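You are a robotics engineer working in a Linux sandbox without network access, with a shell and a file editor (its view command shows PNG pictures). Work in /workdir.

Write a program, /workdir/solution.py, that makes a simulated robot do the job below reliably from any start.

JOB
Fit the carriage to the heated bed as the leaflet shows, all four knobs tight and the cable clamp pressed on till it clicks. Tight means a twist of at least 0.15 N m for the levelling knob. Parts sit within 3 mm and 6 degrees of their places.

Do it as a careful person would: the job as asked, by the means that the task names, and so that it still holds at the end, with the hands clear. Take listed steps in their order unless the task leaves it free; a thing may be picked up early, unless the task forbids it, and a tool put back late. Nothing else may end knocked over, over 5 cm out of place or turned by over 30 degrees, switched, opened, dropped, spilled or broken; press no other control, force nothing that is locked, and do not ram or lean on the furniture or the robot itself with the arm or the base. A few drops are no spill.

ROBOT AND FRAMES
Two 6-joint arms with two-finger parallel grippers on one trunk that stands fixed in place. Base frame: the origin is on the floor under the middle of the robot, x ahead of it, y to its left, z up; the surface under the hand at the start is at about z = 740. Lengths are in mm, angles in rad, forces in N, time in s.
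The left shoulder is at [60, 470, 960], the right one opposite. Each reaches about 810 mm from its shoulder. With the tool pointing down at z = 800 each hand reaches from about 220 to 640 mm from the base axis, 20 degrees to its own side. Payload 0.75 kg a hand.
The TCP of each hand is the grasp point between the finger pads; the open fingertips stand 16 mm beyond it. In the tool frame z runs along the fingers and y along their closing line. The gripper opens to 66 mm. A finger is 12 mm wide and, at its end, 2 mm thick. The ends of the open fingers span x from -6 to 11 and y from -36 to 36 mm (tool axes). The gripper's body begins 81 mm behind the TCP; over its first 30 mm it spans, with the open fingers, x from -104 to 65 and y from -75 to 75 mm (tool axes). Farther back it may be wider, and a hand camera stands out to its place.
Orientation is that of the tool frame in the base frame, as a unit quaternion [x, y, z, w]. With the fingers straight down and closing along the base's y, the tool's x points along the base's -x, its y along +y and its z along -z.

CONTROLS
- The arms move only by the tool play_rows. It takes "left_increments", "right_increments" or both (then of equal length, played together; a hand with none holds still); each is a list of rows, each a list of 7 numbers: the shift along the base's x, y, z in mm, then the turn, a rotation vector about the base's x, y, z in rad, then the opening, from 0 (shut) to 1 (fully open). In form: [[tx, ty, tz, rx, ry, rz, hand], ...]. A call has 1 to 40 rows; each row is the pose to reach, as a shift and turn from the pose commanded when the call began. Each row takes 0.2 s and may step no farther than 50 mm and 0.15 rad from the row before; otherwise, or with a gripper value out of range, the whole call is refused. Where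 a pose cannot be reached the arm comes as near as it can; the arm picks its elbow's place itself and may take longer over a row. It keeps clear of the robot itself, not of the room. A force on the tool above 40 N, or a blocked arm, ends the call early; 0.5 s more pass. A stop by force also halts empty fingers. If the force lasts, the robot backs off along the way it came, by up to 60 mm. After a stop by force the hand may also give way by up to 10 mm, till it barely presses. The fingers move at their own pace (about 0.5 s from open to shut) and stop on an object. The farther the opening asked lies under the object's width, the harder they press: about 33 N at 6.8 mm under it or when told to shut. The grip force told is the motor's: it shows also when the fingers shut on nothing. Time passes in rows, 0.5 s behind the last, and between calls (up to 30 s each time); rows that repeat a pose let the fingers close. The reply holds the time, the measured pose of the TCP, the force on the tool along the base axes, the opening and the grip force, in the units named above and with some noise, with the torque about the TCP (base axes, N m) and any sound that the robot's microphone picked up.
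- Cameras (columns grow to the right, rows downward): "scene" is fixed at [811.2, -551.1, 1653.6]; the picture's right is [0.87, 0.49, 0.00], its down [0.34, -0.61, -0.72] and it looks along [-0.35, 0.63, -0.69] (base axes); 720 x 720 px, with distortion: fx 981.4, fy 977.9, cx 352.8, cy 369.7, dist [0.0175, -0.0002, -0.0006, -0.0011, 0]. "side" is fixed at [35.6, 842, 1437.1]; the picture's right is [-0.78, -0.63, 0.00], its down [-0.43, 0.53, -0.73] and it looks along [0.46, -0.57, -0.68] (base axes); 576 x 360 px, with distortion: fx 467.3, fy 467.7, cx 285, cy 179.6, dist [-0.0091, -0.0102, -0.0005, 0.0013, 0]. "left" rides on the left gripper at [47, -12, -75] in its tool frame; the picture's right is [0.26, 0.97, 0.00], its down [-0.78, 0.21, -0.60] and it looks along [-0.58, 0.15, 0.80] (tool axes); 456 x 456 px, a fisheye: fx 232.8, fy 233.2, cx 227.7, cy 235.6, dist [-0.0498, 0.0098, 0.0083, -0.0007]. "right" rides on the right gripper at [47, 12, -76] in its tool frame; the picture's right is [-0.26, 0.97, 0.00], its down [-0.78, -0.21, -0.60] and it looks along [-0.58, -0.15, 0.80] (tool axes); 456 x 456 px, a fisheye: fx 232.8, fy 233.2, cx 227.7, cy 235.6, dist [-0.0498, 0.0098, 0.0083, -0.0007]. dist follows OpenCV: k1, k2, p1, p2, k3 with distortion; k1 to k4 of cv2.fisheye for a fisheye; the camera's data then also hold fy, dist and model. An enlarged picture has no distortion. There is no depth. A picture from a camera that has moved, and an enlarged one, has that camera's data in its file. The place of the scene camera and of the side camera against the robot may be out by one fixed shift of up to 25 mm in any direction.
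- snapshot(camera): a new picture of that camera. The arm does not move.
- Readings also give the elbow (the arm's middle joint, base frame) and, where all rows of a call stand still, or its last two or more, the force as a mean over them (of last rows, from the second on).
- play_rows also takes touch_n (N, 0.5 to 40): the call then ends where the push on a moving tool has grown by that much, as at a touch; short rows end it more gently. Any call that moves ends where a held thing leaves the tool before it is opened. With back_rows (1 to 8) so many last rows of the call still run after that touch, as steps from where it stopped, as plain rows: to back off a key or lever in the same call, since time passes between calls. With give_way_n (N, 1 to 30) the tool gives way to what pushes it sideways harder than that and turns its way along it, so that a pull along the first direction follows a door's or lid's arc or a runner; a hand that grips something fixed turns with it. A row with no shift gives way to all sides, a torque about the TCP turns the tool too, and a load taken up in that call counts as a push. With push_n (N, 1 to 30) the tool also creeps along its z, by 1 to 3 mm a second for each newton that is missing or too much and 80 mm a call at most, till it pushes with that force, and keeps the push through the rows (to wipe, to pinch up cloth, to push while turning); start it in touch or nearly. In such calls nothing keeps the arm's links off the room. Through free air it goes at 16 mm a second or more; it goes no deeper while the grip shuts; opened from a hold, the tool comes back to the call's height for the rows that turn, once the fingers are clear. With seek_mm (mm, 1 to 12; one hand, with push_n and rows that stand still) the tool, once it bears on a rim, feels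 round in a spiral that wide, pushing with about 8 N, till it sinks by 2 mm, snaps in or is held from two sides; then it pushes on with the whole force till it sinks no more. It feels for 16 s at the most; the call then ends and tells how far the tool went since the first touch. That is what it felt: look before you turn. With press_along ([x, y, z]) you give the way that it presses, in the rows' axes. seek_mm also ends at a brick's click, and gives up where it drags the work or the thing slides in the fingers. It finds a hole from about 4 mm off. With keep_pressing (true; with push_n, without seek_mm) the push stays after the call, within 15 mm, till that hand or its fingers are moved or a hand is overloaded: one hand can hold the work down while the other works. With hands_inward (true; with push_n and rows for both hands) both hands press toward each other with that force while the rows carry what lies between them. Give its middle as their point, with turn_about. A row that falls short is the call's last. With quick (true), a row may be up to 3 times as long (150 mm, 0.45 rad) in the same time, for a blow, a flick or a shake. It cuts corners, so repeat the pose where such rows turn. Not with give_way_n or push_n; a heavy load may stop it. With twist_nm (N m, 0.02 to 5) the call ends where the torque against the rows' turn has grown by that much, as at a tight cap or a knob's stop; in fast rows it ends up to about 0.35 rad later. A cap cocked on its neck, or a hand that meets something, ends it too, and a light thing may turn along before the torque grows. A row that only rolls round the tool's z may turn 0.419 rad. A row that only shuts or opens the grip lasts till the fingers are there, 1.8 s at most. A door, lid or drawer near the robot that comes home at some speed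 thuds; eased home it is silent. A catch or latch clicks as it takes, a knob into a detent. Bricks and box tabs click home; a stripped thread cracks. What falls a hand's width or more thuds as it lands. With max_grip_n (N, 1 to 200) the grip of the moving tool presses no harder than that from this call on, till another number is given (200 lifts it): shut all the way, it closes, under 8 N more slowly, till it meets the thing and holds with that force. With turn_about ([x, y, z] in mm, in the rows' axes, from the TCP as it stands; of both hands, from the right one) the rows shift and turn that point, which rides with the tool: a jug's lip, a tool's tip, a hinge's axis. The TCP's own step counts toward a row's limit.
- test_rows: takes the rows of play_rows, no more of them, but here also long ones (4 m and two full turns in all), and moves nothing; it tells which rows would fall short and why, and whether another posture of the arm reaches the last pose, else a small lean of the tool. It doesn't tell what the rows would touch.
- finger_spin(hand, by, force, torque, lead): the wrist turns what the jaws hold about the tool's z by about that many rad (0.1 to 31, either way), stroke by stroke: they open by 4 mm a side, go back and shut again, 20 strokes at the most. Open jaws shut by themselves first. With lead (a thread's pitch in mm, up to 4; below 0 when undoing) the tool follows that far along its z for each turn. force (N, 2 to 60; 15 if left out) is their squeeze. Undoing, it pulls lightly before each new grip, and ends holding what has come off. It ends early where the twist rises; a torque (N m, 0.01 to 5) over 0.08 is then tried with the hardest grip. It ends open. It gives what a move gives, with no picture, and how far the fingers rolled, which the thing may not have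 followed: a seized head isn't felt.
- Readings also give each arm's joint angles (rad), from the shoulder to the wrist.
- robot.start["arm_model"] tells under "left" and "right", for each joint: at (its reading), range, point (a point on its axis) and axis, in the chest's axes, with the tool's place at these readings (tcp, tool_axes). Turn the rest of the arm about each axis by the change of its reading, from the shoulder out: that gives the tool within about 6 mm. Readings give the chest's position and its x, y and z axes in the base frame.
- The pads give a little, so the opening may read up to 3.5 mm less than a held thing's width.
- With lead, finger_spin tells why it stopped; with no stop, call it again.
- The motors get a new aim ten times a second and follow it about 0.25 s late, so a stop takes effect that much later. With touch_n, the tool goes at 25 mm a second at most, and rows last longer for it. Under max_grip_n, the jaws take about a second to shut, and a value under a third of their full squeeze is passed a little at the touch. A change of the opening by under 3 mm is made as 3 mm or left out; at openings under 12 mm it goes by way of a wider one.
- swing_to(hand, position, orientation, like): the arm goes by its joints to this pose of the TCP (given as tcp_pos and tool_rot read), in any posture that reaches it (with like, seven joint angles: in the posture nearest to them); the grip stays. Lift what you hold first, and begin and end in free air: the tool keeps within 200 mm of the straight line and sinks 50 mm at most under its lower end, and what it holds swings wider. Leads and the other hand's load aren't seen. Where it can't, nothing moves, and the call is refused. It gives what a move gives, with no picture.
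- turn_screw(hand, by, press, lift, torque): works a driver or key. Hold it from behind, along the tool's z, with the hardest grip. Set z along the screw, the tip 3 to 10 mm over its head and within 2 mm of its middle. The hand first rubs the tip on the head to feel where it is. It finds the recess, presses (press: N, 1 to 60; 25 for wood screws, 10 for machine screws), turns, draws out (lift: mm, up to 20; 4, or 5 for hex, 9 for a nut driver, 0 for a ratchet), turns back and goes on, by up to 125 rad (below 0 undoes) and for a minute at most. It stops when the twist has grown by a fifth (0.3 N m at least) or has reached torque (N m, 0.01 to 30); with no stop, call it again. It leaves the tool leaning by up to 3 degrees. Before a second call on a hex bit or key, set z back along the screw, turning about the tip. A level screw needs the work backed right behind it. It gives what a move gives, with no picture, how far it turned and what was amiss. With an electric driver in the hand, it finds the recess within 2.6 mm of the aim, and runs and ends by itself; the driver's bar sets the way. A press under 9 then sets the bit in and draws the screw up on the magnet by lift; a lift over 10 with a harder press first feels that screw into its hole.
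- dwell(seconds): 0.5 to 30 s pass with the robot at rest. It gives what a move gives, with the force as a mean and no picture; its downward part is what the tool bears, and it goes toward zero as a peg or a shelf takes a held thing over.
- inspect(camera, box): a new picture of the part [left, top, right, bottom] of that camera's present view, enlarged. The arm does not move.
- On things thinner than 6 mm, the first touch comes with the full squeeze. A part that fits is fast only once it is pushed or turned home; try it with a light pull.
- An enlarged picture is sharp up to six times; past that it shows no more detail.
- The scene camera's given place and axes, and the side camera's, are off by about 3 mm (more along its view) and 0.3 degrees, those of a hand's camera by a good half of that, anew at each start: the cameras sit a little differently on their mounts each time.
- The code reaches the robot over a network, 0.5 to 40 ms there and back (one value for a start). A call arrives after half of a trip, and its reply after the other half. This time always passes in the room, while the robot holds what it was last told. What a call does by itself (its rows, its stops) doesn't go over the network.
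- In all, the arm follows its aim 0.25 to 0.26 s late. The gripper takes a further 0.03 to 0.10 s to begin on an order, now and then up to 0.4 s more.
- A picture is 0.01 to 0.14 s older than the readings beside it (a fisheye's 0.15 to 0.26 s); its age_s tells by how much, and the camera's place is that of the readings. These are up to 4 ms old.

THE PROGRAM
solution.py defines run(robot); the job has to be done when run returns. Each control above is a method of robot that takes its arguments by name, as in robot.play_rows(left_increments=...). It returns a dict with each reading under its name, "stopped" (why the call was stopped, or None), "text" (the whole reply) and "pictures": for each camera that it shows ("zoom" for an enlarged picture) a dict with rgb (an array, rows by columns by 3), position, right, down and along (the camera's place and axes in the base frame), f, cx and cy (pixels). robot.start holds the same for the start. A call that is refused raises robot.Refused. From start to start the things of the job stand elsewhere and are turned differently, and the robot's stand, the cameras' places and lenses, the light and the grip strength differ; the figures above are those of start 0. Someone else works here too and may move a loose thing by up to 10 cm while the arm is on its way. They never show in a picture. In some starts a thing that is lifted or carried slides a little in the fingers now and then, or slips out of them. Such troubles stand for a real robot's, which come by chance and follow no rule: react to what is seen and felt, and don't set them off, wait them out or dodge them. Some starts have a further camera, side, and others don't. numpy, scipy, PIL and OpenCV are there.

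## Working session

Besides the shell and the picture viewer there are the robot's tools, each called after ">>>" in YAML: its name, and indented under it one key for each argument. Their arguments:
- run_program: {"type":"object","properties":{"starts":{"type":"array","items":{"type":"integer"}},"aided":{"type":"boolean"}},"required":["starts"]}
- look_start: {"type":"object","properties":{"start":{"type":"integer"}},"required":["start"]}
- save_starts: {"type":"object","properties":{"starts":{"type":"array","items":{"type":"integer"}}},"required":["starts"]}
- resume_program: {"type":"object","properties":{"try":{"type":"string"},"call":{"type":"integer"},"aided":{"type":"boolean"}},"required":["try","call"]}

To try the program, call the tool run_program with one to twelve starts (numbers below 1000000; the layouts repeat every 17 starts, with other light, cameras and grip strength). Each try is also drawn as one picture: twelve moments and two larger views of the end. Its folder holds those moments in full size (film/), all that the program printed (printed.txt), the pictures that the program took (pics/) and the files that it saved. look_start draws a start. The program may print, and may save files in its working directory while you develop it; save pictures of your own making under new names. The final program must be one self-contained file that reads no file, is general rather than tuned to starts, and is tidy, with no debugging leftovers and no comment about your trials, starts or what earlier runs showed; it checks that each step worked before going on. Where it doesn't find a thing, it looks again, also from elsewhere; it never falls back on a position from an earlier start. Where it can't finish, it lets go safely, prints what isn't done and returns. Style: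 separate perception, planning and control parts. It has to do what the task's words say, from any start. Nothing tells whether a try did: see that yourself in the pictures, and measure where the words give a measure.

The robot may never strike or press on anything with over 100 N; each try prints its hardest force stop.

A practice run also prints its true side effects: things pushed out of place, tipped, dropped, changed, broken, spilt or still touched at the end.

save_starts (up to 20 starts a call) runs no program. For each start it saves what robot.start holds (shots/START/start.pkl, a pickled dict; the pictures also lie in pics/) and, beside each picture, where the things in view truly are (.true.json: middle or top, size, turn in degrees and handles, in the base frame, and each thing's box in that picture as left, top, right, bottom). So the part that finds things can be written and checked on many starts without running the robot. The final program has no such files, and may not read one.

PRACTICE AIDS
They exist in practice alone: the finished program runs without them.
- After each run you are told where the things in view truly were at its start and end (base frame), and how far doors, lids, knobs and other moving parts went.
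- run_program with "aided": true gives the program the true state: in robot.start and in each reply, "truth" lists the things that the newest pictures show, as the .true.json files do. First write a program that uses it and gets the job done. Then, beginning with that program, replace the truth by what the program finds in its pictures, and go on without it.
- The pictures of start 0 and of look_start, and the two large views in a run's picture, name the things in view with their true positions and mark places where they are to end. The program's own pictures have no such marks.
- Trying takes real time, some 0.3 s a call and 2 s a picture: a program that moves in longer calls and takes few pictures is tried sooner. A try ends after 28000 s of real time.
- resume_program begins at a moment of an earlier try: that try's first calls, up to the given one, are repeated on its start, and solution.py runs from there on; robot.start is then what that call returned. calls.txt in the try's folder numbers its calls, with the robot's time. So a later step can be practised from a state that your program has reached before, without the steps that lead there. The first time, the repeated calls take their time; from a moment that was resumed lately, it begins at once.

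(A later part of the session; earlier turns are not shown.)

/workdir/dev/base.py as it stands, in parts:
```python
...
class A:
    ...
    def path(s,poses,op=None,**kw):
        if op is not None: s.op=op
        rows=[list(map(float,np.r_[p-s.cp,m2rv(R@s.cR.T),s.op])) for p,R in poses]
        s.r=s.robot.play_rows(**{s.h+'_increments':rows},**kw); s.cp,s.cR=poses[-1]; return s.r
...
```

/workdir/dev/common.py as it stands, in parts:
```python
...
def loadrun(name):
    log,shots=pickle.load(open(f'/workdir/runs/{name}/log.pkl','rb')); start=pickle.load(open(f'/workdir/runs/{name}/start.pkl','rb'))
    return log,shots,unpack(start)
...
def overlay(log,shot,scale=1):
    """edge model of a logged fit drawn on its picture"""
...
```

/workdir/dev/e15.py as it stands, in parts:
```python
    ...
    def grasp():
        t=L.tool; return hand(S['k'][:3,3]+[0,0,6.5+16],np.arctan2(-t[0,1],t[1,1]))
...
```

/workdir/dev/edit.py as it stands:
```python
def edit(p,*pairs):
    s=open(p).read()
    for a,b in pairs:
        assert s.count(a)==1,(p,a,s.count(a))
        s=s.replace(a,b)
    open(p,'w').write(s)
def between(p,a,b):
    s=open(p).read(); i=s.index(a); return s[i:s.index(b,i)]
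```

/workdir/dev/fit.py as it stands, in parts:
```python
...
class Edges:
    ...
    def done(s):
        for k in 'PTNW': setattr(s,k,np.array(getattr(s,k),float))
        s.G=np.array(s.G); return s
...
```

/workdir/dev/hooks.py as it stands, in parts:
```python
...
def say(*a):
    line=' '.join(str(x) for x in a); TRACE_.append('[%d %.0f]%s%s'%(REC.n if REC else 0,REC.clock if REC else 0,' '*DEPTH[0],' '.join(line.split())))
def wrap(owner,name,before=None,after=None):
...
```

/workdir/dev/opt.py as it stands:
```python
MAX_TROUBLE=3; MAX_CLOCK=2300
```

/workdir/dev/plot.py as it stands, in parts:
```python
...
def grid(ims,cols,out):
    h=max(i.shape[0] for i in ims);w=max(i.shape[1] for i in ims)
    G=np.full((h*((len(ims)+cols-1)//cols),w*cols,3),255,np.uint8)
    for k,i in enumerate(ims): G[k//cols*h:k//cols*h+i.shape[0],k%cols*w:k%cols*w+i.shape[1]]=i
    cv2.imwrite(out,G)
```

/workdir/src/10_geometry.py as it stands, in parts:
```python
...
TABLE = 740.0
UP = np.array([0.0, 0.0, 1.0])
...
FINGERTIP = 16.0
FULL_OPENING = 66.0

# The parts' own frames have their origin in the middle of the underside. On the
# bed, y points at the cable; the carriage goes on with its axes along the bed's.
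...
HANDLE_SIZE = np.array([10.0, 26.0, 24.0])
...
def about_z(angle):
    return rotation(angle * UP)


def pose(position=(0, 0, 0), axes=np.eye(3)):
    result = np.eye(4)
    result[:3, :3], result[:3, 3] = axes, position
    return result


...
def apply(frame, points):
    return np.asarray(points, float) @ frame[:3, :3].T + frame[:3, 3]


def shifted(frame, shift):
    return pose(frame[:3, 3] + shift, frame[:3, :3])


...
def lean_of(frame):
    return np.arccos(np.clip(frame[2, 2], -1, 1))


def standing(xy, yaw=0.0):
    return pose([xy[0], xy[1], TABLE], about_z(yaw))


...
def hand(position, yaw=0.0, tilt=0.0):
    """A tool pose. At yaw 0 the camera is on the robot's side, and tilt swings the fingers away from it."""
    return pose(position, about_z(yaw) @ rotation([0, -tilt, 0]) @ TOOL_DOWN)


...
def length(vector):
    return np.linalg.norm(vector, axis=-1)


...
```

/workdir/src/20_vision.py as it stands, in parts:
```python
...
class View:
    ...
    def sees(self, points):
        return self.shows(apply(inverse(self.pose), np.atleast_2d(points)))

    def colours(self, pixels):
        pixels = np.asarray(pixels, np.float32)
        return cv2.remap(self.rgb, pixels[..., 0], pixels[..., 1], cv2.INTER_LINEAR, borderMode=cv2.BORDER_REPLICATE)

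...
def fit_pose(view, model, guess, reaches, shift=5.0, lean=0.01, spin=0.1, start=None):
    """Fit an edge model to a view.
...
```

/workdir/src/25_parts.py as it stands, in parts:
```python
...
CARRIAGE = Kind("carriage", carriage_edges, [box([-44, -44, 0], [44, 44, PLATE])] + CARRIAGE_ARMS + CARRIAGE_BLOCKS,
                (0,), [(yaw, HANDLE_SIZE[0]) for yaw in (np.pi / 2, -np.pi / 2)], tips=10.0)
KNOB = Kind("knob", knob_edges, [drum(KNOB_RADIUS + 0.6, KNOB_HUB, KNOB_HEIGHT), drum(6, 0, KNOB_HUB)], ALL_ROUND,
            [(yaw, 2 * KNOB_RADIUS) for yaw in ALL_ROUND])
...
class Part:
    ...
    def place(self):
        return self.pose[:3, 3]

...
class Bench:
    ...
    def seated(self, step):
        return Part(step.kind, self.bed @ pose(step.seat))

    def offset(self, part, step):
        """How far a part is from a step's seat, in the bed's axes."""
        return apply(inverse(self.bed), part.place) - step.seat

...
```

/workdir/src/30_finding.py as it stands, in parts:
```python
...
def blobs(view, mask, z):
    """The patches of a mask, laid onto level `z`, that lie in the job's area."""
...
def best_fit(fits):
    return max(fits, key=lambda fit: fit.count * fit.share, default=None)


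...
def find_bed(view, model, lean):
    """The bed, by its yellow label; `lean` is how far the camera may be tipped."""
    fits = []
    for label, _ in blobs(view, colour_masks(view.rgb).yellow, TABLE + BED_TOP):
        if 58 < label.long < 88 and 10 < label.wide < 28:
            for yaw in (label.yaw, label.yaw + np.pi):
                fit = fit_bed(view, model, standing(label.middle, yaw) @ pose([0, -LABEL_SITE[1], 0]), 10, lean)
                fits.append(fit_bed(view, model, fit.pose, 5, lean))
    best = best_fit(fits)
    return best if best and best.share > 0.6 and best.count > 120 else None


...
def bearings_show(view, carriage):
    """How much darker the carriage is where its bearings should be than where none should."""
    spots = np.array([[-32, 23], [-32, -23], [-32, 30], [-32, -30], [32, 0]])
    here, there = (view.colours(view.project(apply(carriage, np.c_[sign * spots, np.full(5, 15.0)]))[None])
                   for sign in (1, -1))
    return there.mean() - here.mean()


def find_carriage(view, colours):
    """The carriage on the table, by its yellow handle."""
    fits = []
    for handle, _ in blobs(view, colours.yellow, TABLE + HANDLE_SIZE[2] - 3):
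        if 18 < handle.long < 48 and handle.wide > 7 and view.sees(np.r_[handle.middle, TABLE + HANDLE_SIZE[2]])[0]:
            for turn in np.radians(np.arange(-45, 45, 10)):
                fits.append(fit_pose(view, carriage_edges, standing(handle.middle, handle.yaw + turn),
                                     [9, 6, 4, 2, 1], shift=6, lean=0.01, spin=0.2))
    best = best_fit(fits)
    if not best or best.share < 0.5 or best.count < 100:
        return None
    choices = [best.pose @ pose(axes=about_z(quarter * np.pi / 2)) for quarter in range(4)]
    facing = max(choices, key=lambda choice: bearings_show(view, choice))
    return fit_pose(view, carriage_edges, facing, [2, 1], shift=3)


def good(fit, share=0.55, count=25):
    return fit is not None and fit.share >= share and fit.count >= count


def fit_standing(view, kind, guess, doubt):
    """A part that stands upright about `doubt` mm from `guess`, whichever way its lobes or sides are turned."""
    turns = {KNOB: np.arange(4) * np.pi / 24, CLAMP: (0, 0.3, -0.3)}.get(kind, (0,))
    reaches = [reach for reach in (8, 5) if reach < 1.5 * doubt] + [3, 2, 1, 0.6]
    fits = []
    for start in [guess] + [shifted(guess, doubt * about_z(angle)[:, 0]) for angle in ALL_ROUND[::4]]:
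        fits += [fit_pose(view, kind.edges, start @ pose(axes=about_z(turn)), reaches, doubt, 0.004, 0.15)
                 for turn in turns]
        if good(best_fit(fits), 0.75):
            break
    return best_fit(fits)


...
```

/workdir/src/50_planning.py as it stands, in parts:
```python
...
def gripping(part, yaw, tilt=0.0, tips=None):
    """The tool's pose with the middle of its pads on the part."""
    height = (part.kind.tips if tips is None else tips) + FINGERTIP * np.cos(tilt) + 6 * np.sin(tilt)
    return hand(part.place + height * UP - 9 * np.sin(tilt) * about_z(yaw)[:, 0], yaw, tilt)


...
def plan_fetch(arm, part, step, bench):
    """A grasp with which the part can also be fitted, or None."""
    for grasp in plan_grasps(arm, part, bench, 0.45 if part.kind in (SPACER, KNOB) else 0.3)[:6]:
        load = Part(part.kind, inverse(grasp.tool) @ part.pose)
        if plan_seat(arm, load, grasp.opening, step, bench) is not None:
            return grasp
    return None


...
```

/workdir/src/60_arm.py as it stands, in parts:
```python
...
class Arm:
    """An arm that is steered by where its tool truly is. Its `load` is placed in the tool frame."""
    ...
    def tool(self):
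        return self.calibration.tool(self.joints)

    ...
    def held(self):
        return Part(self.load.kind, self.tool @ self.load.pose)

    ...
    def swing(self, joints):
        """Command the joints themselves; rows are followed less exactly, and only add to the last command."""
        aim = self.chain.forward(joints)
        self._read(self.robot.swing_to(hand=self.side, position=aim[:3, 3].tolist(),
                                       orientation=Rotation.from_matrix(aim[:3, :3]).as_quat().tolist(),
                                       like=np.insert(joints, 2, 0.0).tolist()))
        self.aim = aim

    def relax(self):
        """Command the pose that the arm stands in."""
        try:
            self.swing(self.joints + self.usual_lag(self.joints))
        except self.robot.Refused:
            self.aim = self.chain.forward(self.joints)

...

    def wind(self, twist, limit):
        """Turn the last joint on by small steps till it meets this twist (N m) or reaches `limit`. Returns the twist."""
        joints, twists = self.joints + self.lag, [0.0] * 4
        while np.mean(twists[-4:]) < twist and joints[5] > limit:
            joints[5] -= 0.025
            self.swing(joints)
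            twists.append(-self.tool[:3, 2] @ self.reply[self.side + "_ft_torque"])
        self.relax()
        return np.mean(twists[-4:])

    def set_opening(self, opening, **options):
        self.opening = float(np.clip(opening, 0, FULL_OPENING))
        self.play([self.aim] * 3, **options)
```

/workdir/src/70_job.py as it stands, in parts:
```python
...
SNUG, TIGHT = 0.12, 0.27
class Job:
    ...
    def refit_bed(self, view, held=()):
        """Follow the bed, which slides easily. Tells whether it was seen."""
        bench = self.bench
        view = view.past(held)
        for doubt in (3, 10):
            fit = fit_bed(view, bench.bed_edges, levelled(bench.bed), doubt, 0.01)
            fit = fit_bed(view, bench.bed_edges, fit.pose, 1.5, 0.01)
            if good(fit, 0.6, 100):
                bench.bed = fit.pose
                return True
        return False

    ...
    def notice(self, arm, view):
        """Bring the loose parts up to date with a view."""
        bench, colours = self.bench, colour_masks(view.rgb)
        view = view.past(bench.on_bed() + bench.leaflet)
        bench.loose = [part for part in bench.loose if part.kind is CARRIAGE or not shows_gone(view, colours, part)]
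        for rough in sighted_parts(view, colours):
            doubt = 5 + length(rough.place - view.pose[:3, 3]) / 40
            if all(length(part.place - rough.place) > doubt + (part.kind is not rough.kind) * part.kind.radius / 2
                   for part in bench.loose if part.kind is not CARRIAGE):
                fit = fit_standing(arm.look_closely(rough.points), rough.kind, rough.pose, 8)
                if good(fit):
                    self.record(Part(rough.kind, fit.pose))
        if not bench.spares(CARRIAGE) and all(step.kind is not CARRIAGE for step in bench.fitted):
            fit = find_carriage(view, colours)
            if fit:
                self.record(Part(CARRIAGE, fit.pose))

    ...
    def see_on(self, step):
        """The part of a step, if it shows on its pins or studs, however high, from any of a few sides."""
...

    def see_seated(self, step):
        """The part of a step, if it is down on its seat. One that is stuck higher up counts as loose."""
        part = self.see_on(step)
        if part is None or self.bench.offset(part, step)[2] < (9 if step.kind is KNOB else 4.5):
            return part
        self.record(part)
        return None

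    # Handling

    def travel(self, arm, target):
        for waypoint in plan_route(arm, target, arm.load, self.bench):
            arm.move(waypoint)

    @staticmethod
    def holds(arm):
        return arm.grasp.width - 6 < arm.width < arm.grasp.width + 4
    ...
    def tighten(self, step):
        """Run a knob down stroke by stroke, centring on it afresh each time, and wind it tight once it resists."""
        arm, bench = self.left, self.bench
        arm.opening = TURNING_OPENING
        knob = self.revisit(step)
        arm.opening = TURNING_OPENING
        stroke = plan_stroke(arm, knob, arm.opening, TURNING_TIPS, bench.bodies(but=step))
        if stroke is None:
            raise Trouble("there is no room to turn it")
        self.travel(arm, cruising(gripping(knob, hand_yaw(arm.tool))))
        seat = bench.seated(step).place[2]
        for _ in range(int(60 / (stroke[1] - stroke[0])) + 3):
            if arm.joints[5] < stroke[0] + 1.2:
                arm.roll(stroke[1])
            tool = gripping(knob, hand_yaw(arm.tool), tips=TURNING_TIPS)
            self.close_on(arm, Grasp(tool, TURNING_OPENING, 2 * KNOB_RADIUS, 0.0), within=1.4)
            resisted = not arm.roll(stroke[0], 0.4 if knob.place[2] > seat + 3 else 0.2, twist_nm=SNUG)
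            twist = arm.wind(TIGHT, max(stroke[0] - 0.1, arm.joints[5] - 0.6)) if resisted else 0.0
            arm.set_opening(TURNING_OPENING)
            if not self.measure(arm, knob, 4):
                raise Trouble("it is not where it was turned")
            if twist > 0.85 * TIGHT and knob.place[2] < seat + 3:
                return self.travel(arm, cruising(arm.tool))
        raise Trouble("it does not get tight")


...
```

```bash
cd /workdir && for r in 035_start47 035_start48 035_start49 035_start67; do echo "#### $r"; grep -E "wind|twist_nm|===== . knob" runs/$r/trace.txt | cut -c1-210 | sed 's/(left hand).*//'; done
```

```text
#### 035_start47
[523 622]===== 6 knob T(491,277,758 y-87 t0)
[644 788]   ! play_rows {'twist_nm': 0.12} stopped in row 14 
[650 793]  wind 5 0.31 j5 0.10 [0.27, 0.29, 0.34, 0.32, 0.06]
[654 796]===== 7 knob T(490,278,758 y-88 t0)
[760 962]   ! play_rows {'twist_nm': 0.12} stopped in row 28 
[774 972]  wind 13 0.24 j5 -2.84 [0.2, 0.4, 0.27, 0.2, 0.2, 0.33, 0.03, 0.15, 0.15, 0.22, 0.36, 0.24, -0.07]
[778 976]===== 8 knob T(489,278,758 y-88 t0)
[894 1155]   ! play_rows {'twist_nm': 0.12} stopped in row 8 
[900 1160]  wind 5 0.28 j5 1.44 [0.29, 0.26, 0.28, 0.3, 0.04]
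[904 1164]===== 9 knob T(488,281,758 y-88 t0)
[1005 1325]   ! play_rows {'twist_nm': 0.12} stopped in row 28 
[1010 1329]  wind 4 0.30 j5 -2.67 [0.33, 0.48, 0.41, -0.05]
#### 035_start48
[699 829]===== 6 knob T(489,266,758 y-91 t0)
[816 993]   ! play_rows {'twist_nm': 0.12} stopped in row 15 
[827 1001]  wind 10 0.29 j5 -0.11 [0.16, 0.19, 0.2, 0.22, 0.19, 0.23, 0.34, 0.26, 0.34, -0.04]
[831 1006]===== 7 knob T(489,266,758 y-91 t0)
[938 1182]   ! play_rows {'twist_nm': 0.12} stopped in row 29 
[944 1186]  wind 5 0.38 j5 -2.73 [0.32, 0.27, 0.46, 0.48, 0.01]
[948 1190]===== 8 knob T(489,267,758 y-91 t0)
[1153 1468]   ! play_rows {'twist_nm': 0.12} stopped in row 9 
[1159 1472]  wind 5 0.29 j5 1.21 [0.21, 0.3, 0.29, 0.35, 0.12]
[1163 1477]===== 9 knob T(488,270,758 y-90 t0)
[1270 1652]   ! play_rows {'twist_nm': 0.12} stopped in row 21 
[1275 1656]  wind 4 0.27 j5 -1.31 [0.3, 0.35, 0.44, -0.03]
#### 035_start49
[674 845]===== 6 knob T(413,301,758 y-79 t0)
[791 1012]   ! play_rows {'twist_nm': 0.12} stopped in row 14 
[797 1017]  wind 5 0.31 j5 0.12 [0.28, 0.3, 0.33, 0.31, 0.0]
[801 1020]===== 7 knob T(411,300,758 y-80 t0)
[906 1184]   ! play_rows {'twist_nm': 0.12} stopped in row 29 
[916 1192]  wind 9 0.31 j5 -2.79 [0.37, 0.37, 0.19, 0.07, 0.28, 0.34, 0.19, 0.42, 0.06]
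[920 1196]===== 8 knob T(407,301,758 y-81 t0)
[1041 1381]   ! play_rows {'twist_nm': 0.12} stopped in row 8 
[1053 1390]  wind 11 0.31 j5 1.11 [0.25, 0.38, 0.19, 0.06, 0.09, 0.13, 0.22, 0.26, 0.37, 0.37, 0.03]
[1057 1394]===== 9 knob T(406,301,758 y-81 t0)
[1161 1557]   ! play_rows {'twist_nm': 0.12} stopped in row 28 
[1166 1561]  wind 4 0.28 j5 -2.52 [0.3, 0.4, 0.42, -0.11]
#### 035_start67
[656 724]===== 6 knob T(470,297,758 y-98 t0)
[774 887]   ! play_rows {'twist_nm': 0.12} stopped in row 16 
[783 894]  wind 8 0.30 j5 -0.27 [0.16, 0.19, 0.19, 0.25, 0.36, 0.21, 0.37, 0.04]
[787 898]===== 7 knob T(470,297,758 y-98 t0)
[905 1074]   ! play_rows {'twist_nm': 0.12} stopped in row 29 
[911 1079]  wind 5 0.36 j5 -2.71 [0.28, 0.42, 0.3, 0.46, 0.05]
[915 1082]===== 8 knob T(467,298,758 y-98 t0)
[1036 1267]   ! play_rows {'twist_nm': 0.12} stopped in row 9 
[1041 1271]  wind 4 0.27 j5 1.14 [0.28, 0.5, 0.31, 0.05]
[1045 1275]===== 9 knob T(465,301,758 y-97 t0)
[1159 1450]   ! play_rows {'twist_nm': 0.12} stopped in row 28 
[1164 1454]  wind 4 0.28 j5 -2.51 [0.28, 0.45, 0.37, 0.04]
```

```bash
cd /workdir && python3 - <<'E'
exec(open('dev/common.py').read())
ims=[]
for run,c in (('035_start48',998),('035_start49',572),('035_start48',979)):
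    log,shots,_=loadrun(run); s=[s for s in shots if s.get('views') and s['views'][0][0]==c and s['tag']=='bed'][-1]; ims.append(overlay(log,s))
grid(ims,3,'v/a.png')
log,shots,_=loadrun('035_start48')
for n,f,k,r in log:
    if 547<=n<=549: print(n,f,r['clock'],r['left_tcp_pos'],r['left_grip_width'],r.get('heard'))
E
sed -n '/=== 5 carriage T(413/,/=== 6/p' runs/035_start49/trace.txt | cut -c1-140 | tail -42
```

```text
547 play_rows 673.4 [434.6, 549.1, 763.7] 11.6 None
548 play_rows 675.5 [434.6, 549.4, 824.9] 0.0 None
549 swing_to 676.2 [434.7, 549.2, 824.9] 0.0 None
[572 718]withdraw
[572 718] put_down left
[583 732]  lower 9 end [ 0.76 -0.77 -1.81 0.08 -0.19 -0.07 6.11]
[583 732]  release left
[591 750]bed True 0.97/317 [ 0.66 2.4 -2.7 -0.66 0.25 0.18]
[591 750]survey
[600 768]known knob(443,123) knob(437,51) knob(516,56) knob(580,192) riage(379,520) leaflet 714
[600 768]===== again 5 carriage T(413,301,758 y-79 t0)
[600 768] see_seated
[603 774]  bed True 0.93/420 [-1. -1.44 1.53 0.08 0.05 -0.09]
[604 774]  standing carriage 0.12/35 [408.76 304.21 755.61] [ 0.42 1.57 -6.56] T(374,516,752 y-56 t0)
[605 774]  standing carriage 0.10/27 [412.61 302.75 762.03] [ 4.27 0.1 -8.13] T(374,516,752 y-56 t0)
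[608 777]  bed True 0.92/355 [ 0.21 -0.13 0.19 0. 0.01 -0.04]
[609 777]  standing carriage 0.09/26 [407.3 309.83 764.56] [-1.26 7.31 2.2 ] T(374,516,752 y-56 t0)
[610 777]  standing carriage 0.16/40 [409.35 297.64 766.07] [ 0.79 -4.88 -4.29] T(374,516,752 y-56 t0)
[613 783]  bed True 0.94/431 [-0.22 0.14 -0.04 0.02 0.05 0.06]
[614 783]  standing carriage 0.12/35 [407.22 303.93 757.83] [-1.13 1.28 -4.5 ] T(374,516,752 y-56 t0)
[615 783]  standing carriage 0.09/26 [404.71 305.73 763.69] [-3.64 3.08 -6.64] T(374,516,752 y-56 t0)
[618 791]  bed True 0.79/369 [-0.31 -0.5 -0.2 0.12 -0.22 -0.04]
[619 791]  standing carriage 0.09/26 [407.33 299.16 757.21] [-0.64 -2.94 -4.91] T(374,516,752 y-56 t0)
[620 791]  standing carriage 0.10/29 [405.05 296.49 765.79] [-2.92 -5.61 -4.33] T(374,516,752 y-56 t0)
[620 791] fetch
[620 791]  pick left [379.24 520.77 740. ]
[624 801]   standing carriage 1.00/192 [379.05 520.89 741.44] [-0.19 0.12 1.44] T(374,516,752 y-56 t0)
[630 808]    settle 5 [-0.12 0.03 0.66]
[631 810]   gripped left 11.5 tilt 0.00 open 20 yaw -2.55
[634 813]   held 1.00/145 [-0.04 0.06 0.33 0.26 -0.81 -0.03] T(374,516,811 y-56 t1)
[634 813] land
[637 817]  held 1.00/144 [ 0.1 -0.09 -0.02 0.32 -0.13 -0.02] T(403,295,812 y-78 t1)
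[638 817]  bed True 0.73/114 [-0.23 0.32 0.12 -0.05 -0.34 0.04]
[642 822]  settle 4 [ 0.52 -0.79 0.96]
[644 823]  held 1.00/144 [ 0.03 0.01 0.11 0.12 0.03 -0.02] T(404,295,798 y-79 t2)
[645 823]  bed True 0.66/119 [-0.29 -0.18 -0.18 0.06 0.05 -0.03]
[660 834]  thread 15 end [ 0.69 -0.62 5.54 -0.1 -0.35 0.01 -2.01] at entry [ 0.35 -0.35 0.03 -2.86]
[665 839]  lower 5 end [-0.18 0.08 0.05 -0.04 -0.22 -0.04 3.1 ]
[667 840]  held 0.94/134 [ 0.01 0.22 0.29 -0.01 0.17 -0.07] T(400,298,773 y-79 t0)
[668 840]  bed True 0.83/145 [ 0.49 -0.38 0.35 0.11 0.06 -0.07]
[668 840] release left
[671 844] see_seated
[673 845]  bed True 0.84/220 [-0.19 0.08 0.18 -0.2 0.28 0.07]
[674 845]  standing carriage 0.91/163 [407.53 302.16 763.33] [-0.24 0.19 0.74] T(400,298,773 y-79 t0)
[674 845]===== 6 knob T(413,301,758 y-79 t0)
```

View /workdir/v/a.png

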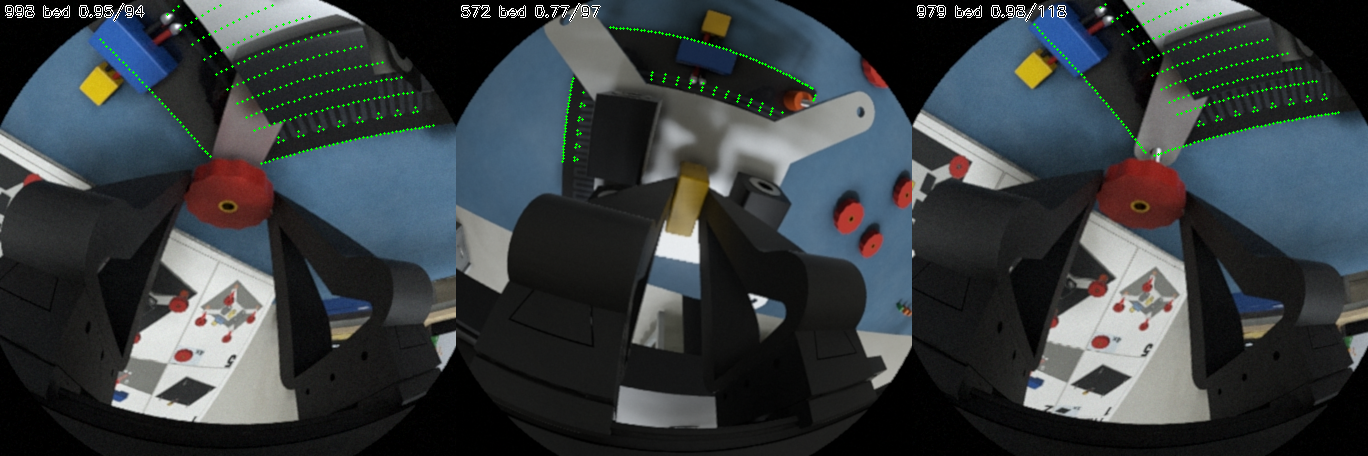

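```bash
cd /workdir && cat > /tmp/e4.py <<'E'
import sys; sys.path.insert(0,'dev')
from edit import *
p='src/30_finding.py'
edit(p,(between(p,'def find_carriage','def good'),'''def find_carriage(view, colours, lifts, lean):
    """The carriage, by its yellow handle, about one of `lifts` mm over the table; `lean` is how far it may be tipped."""
    fits = []
    for lift in lifts:
        level = TABLE + lift + HANDLE_SIZE[2]
        for handle, _ in blobs(view, colours.yellow, level - 3):
            if 18 < handle.long < 48 and handle.wide > 7 and view.sees(np.r_[handle.middle, level])[0]:
                for turn in np.radians(np.arange(-45, 45, 10)):
                    guess = shifted(standing(handle.middle, handle.yaw + turn), lift * UP)
                    fits.append(fit_pose(view, carriage_edges, guess, [9, 6, 4, 2, 1], 6, lean, 0.2))
    best = best_fit(fits)
    if not good(best, 0.5, 100):
        return None
    choices = [best.pose @ pose(axes=about_z(quarter * np.pi / 2)) for quarter in range(4)]
    facing = max(choices, key=lambda choice: bearings_show(view, choice))
    return fit_pose(view, carriage_edges, facing, [4, 2, 1], 3, lean)


'''),
('''    """A part that stands upright about `doubt` mm from `guess`, whichever way its lobes or sides are turned."""''',
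'''    """A part that stands about `doubt` mm from `guess`, whichever way its lobes or sides are turned."""'''),
('''    fits = []
    for start in [guess]''','''    fits, lean = [], 0.1 if lean_of(guess) > LEANING else 0.004
    for start in [guess]'''),
('reaches, doubt, 0.004, 0.15)','reaches, doubt, lean, 0.15)'))
edit('src/10_geometry.py',('FULL_OPENING = 66.0\n','FULL_OPENING = 66.0\nLEANING = 0.035\n'))
edit('src/50_planning.py',('''    height = (part.kind.tips if tips is None else tips) + FINGERTIP * np.cos(tilt) + 6 * np.sin(tilt)
    return hand(part.place + height * UP - 9 * np.sin(tilt) * about_z(yaw)[:, 0], yaw, tilt)''',
'''    pads = apply(part.pose, ((part.kind.tips if tips is None else tips) + 6) * UP)
    height = FINGERTIP * np.cos(tilt) + 6 * np.sin(tilt) - 6
    return hand(pads + height * UP - 9 * np.sin(tilt) * about_z(yaw)[:, 0], yaw, tilt)'''),
('''    """A grasp with which the part can also be fitted, or None."""
''','''    """A grasp with which the part can also be fitted, or None. What leans has to be laid flat first."""
    if lean_of(part.pose) > LEANING:
        return None
'''))
p='src/70_job.py'
edit(p,('if good(fit, 0.6, 100):\n                bench.bed','if good(fit, 0.6, 50):\n                bench.bed'),
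('''            fit = find_carriage(view, colours)
''','''            fits = find_carriage(view, colours, [0], 0.01), find_carriage(view, colours, [0, 12, 24, 36], 0.15)
            fit = fits[0] if good(fits[0], 0.8) else best_fit(filter(None, fits))
'''),
('if twist > 0.85 * TIGHT','if twist > 0.9 * TIGHT'),
(between(p,'    def see_seated','    # Handling'),'''    def see_seated(self, step):
        """The part of a step, if it is down on its seat. One that is stuck higher up counts as loose."""
        bench, part = self.bench, self.see_on(step)
        if part is None:
            return None
        bench.loose = [other for other in bench.loose if length(other.place - part.place) > 10]
        if bench.offset(part, step)[2] < (9 if step.kind is KNOB else 4.5):
            return part
        bench.loose.append(part)
        return None

'''))
p='src/60_arm.py'
edit(p,(between(p,'    def wind','    def set_opening'),'''    def wind(self, twist, limit):
        """Turn the last joint on by small steps till it meets this twist (N m) or `limit`. Returns the most it met."""
        joints, readings, most = self.joints + self.lag, [], 0.0
        while most < twist and joints[5] > limit:
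            joints[5] -= 0.025
            self.swing(joints)
            readings.append(-self.tool[:3, 2] @ self.reply[self.side + "_ft_torque"])
            most = max(most, sum(readings[-4:]) / 4)
        self.relax()
        return most

'''))
E
python3 /tmp/e4.py
cat > dev/x_drop.py <<'E'
# practice only: let the carried part go at a given distance from its seat
def _drop_setup(dist,kind=None):
    old=Arm.play; done=[]
    def play(s,aims,**o):
        if s.load is not None and s.load.kind is (kind or CARRIAGE) and not done:
            for i,a in enumerate(aims):
                if length((a@s.load.pose)[:2,3]-SEAT[0])<dist:
                    done.append(1); 
                    if i: old(s,aims[:i])
                    s.opening=s.grasp.opening; old(s,aims[i:i+3]); say('DROPPED at',s.held.place); s.opening=0; old(s,[s.aim]*3); s.relax(); return False
        return old(s,aims,**o)
    Arm.play=play
SEAT=[None]
wrap(Job,'carry_out',lambda j,step,again:SEAT.__setitem__(0,j.bench.seated(step).place[:2]))
E
cat > dev/opt2.py <<'E'
RESUME=('035_start47',RES); STOP_AFTER=5; MAX_TROUBLE=5
_drop_setup(DIST)
E
grep "===== 5" runs/035_start47/trace.txt runs/033_start4[345]/trace.txt
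```

```text
runs/035_start47/trace.txt:[460 543]===== 5 carriage T(491,277,758 y-87 t0)
runs/033_start43/trace.txt:[481 548]===== 5 carriage T(422,270,758 y-97 t0)
runs/033_start44/trace.txt:[479 538]===== 5 carriage T(413,278,758 y-88 t0)
runs/033_start45/trace.txt:[553 668]===== 5 carriage T(415,296,758 y-101 t0)
```

```bash
cd /workdir && ls && wc -l src/*.py && cat build.sh && cat dev/opt.py dev/opt2.py dev/x_drop.py && ls runs | tail -20
```

```text
build.sh
dev
m.py
pics
runs
shots
solution.py
src
start0
v
  177 src/10_geometry.py
  321 src/20_vision.py
   98 src/25_parts.py
  187 src/30_finding.py
  130 src/40_kinematics.py
  152 src/50_planning.py
  254 src/60_arm.py
  436 src/70_job.py
 1755 total
#!/bin/sh
# build.sh            -> final solution;  build.sh a.py b.py -> with dev files appended
cd /workdir && cat src/*.py "$@" > solution.py && python3 -m py_compile solution.py && rm -rf __pycache__ && wc -l solution.py
MAX_TROUBLE=3; MAX_CLOCK=2300
RESUME=('035_start47',RES); STOP_AFTER=5; MAX_TROUBLE=5
_drop_setup(DIST)
# practice only: let the carried part go at a given distance from its seat
def _drop_setup(dist,kind=None):
    old=Arm.play; done=[]
    def play(s,aims,**o):
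        if s.load is not None and s.load.kind is (kind or CARRIAGE) and not done:
            for i,a in enumerate(aims):
                if length((a@s.load.pose)[:2,3]-SEAT[0])<dist:
                    done.append(1); 
                    if i: old(s,aims[:i])
                    s.opening=s.grasp.opening; old(s,aims[i:i+3]); say('DROPPED at',s.held.place); s.opening=0; old(s,[s.aim]*3); s.relax(); return False
        return old(s,aims,**o)
    Arm.play=play
SEAT=[None]
wrap(Job,'carry_out',lambda j,step,again:SEAT.__setitem__(0,j.bench.seated(step).place[:2]))
029_start29
030_start18
030_start22
030_start23
030_start25
031_start18
031_start23
032_start34
032_start36
032_start37
032_start38
033_start41
033_start43
033_start44
033_start45
034_start41
035_start47
035_start48
035_start49
035_start67
```

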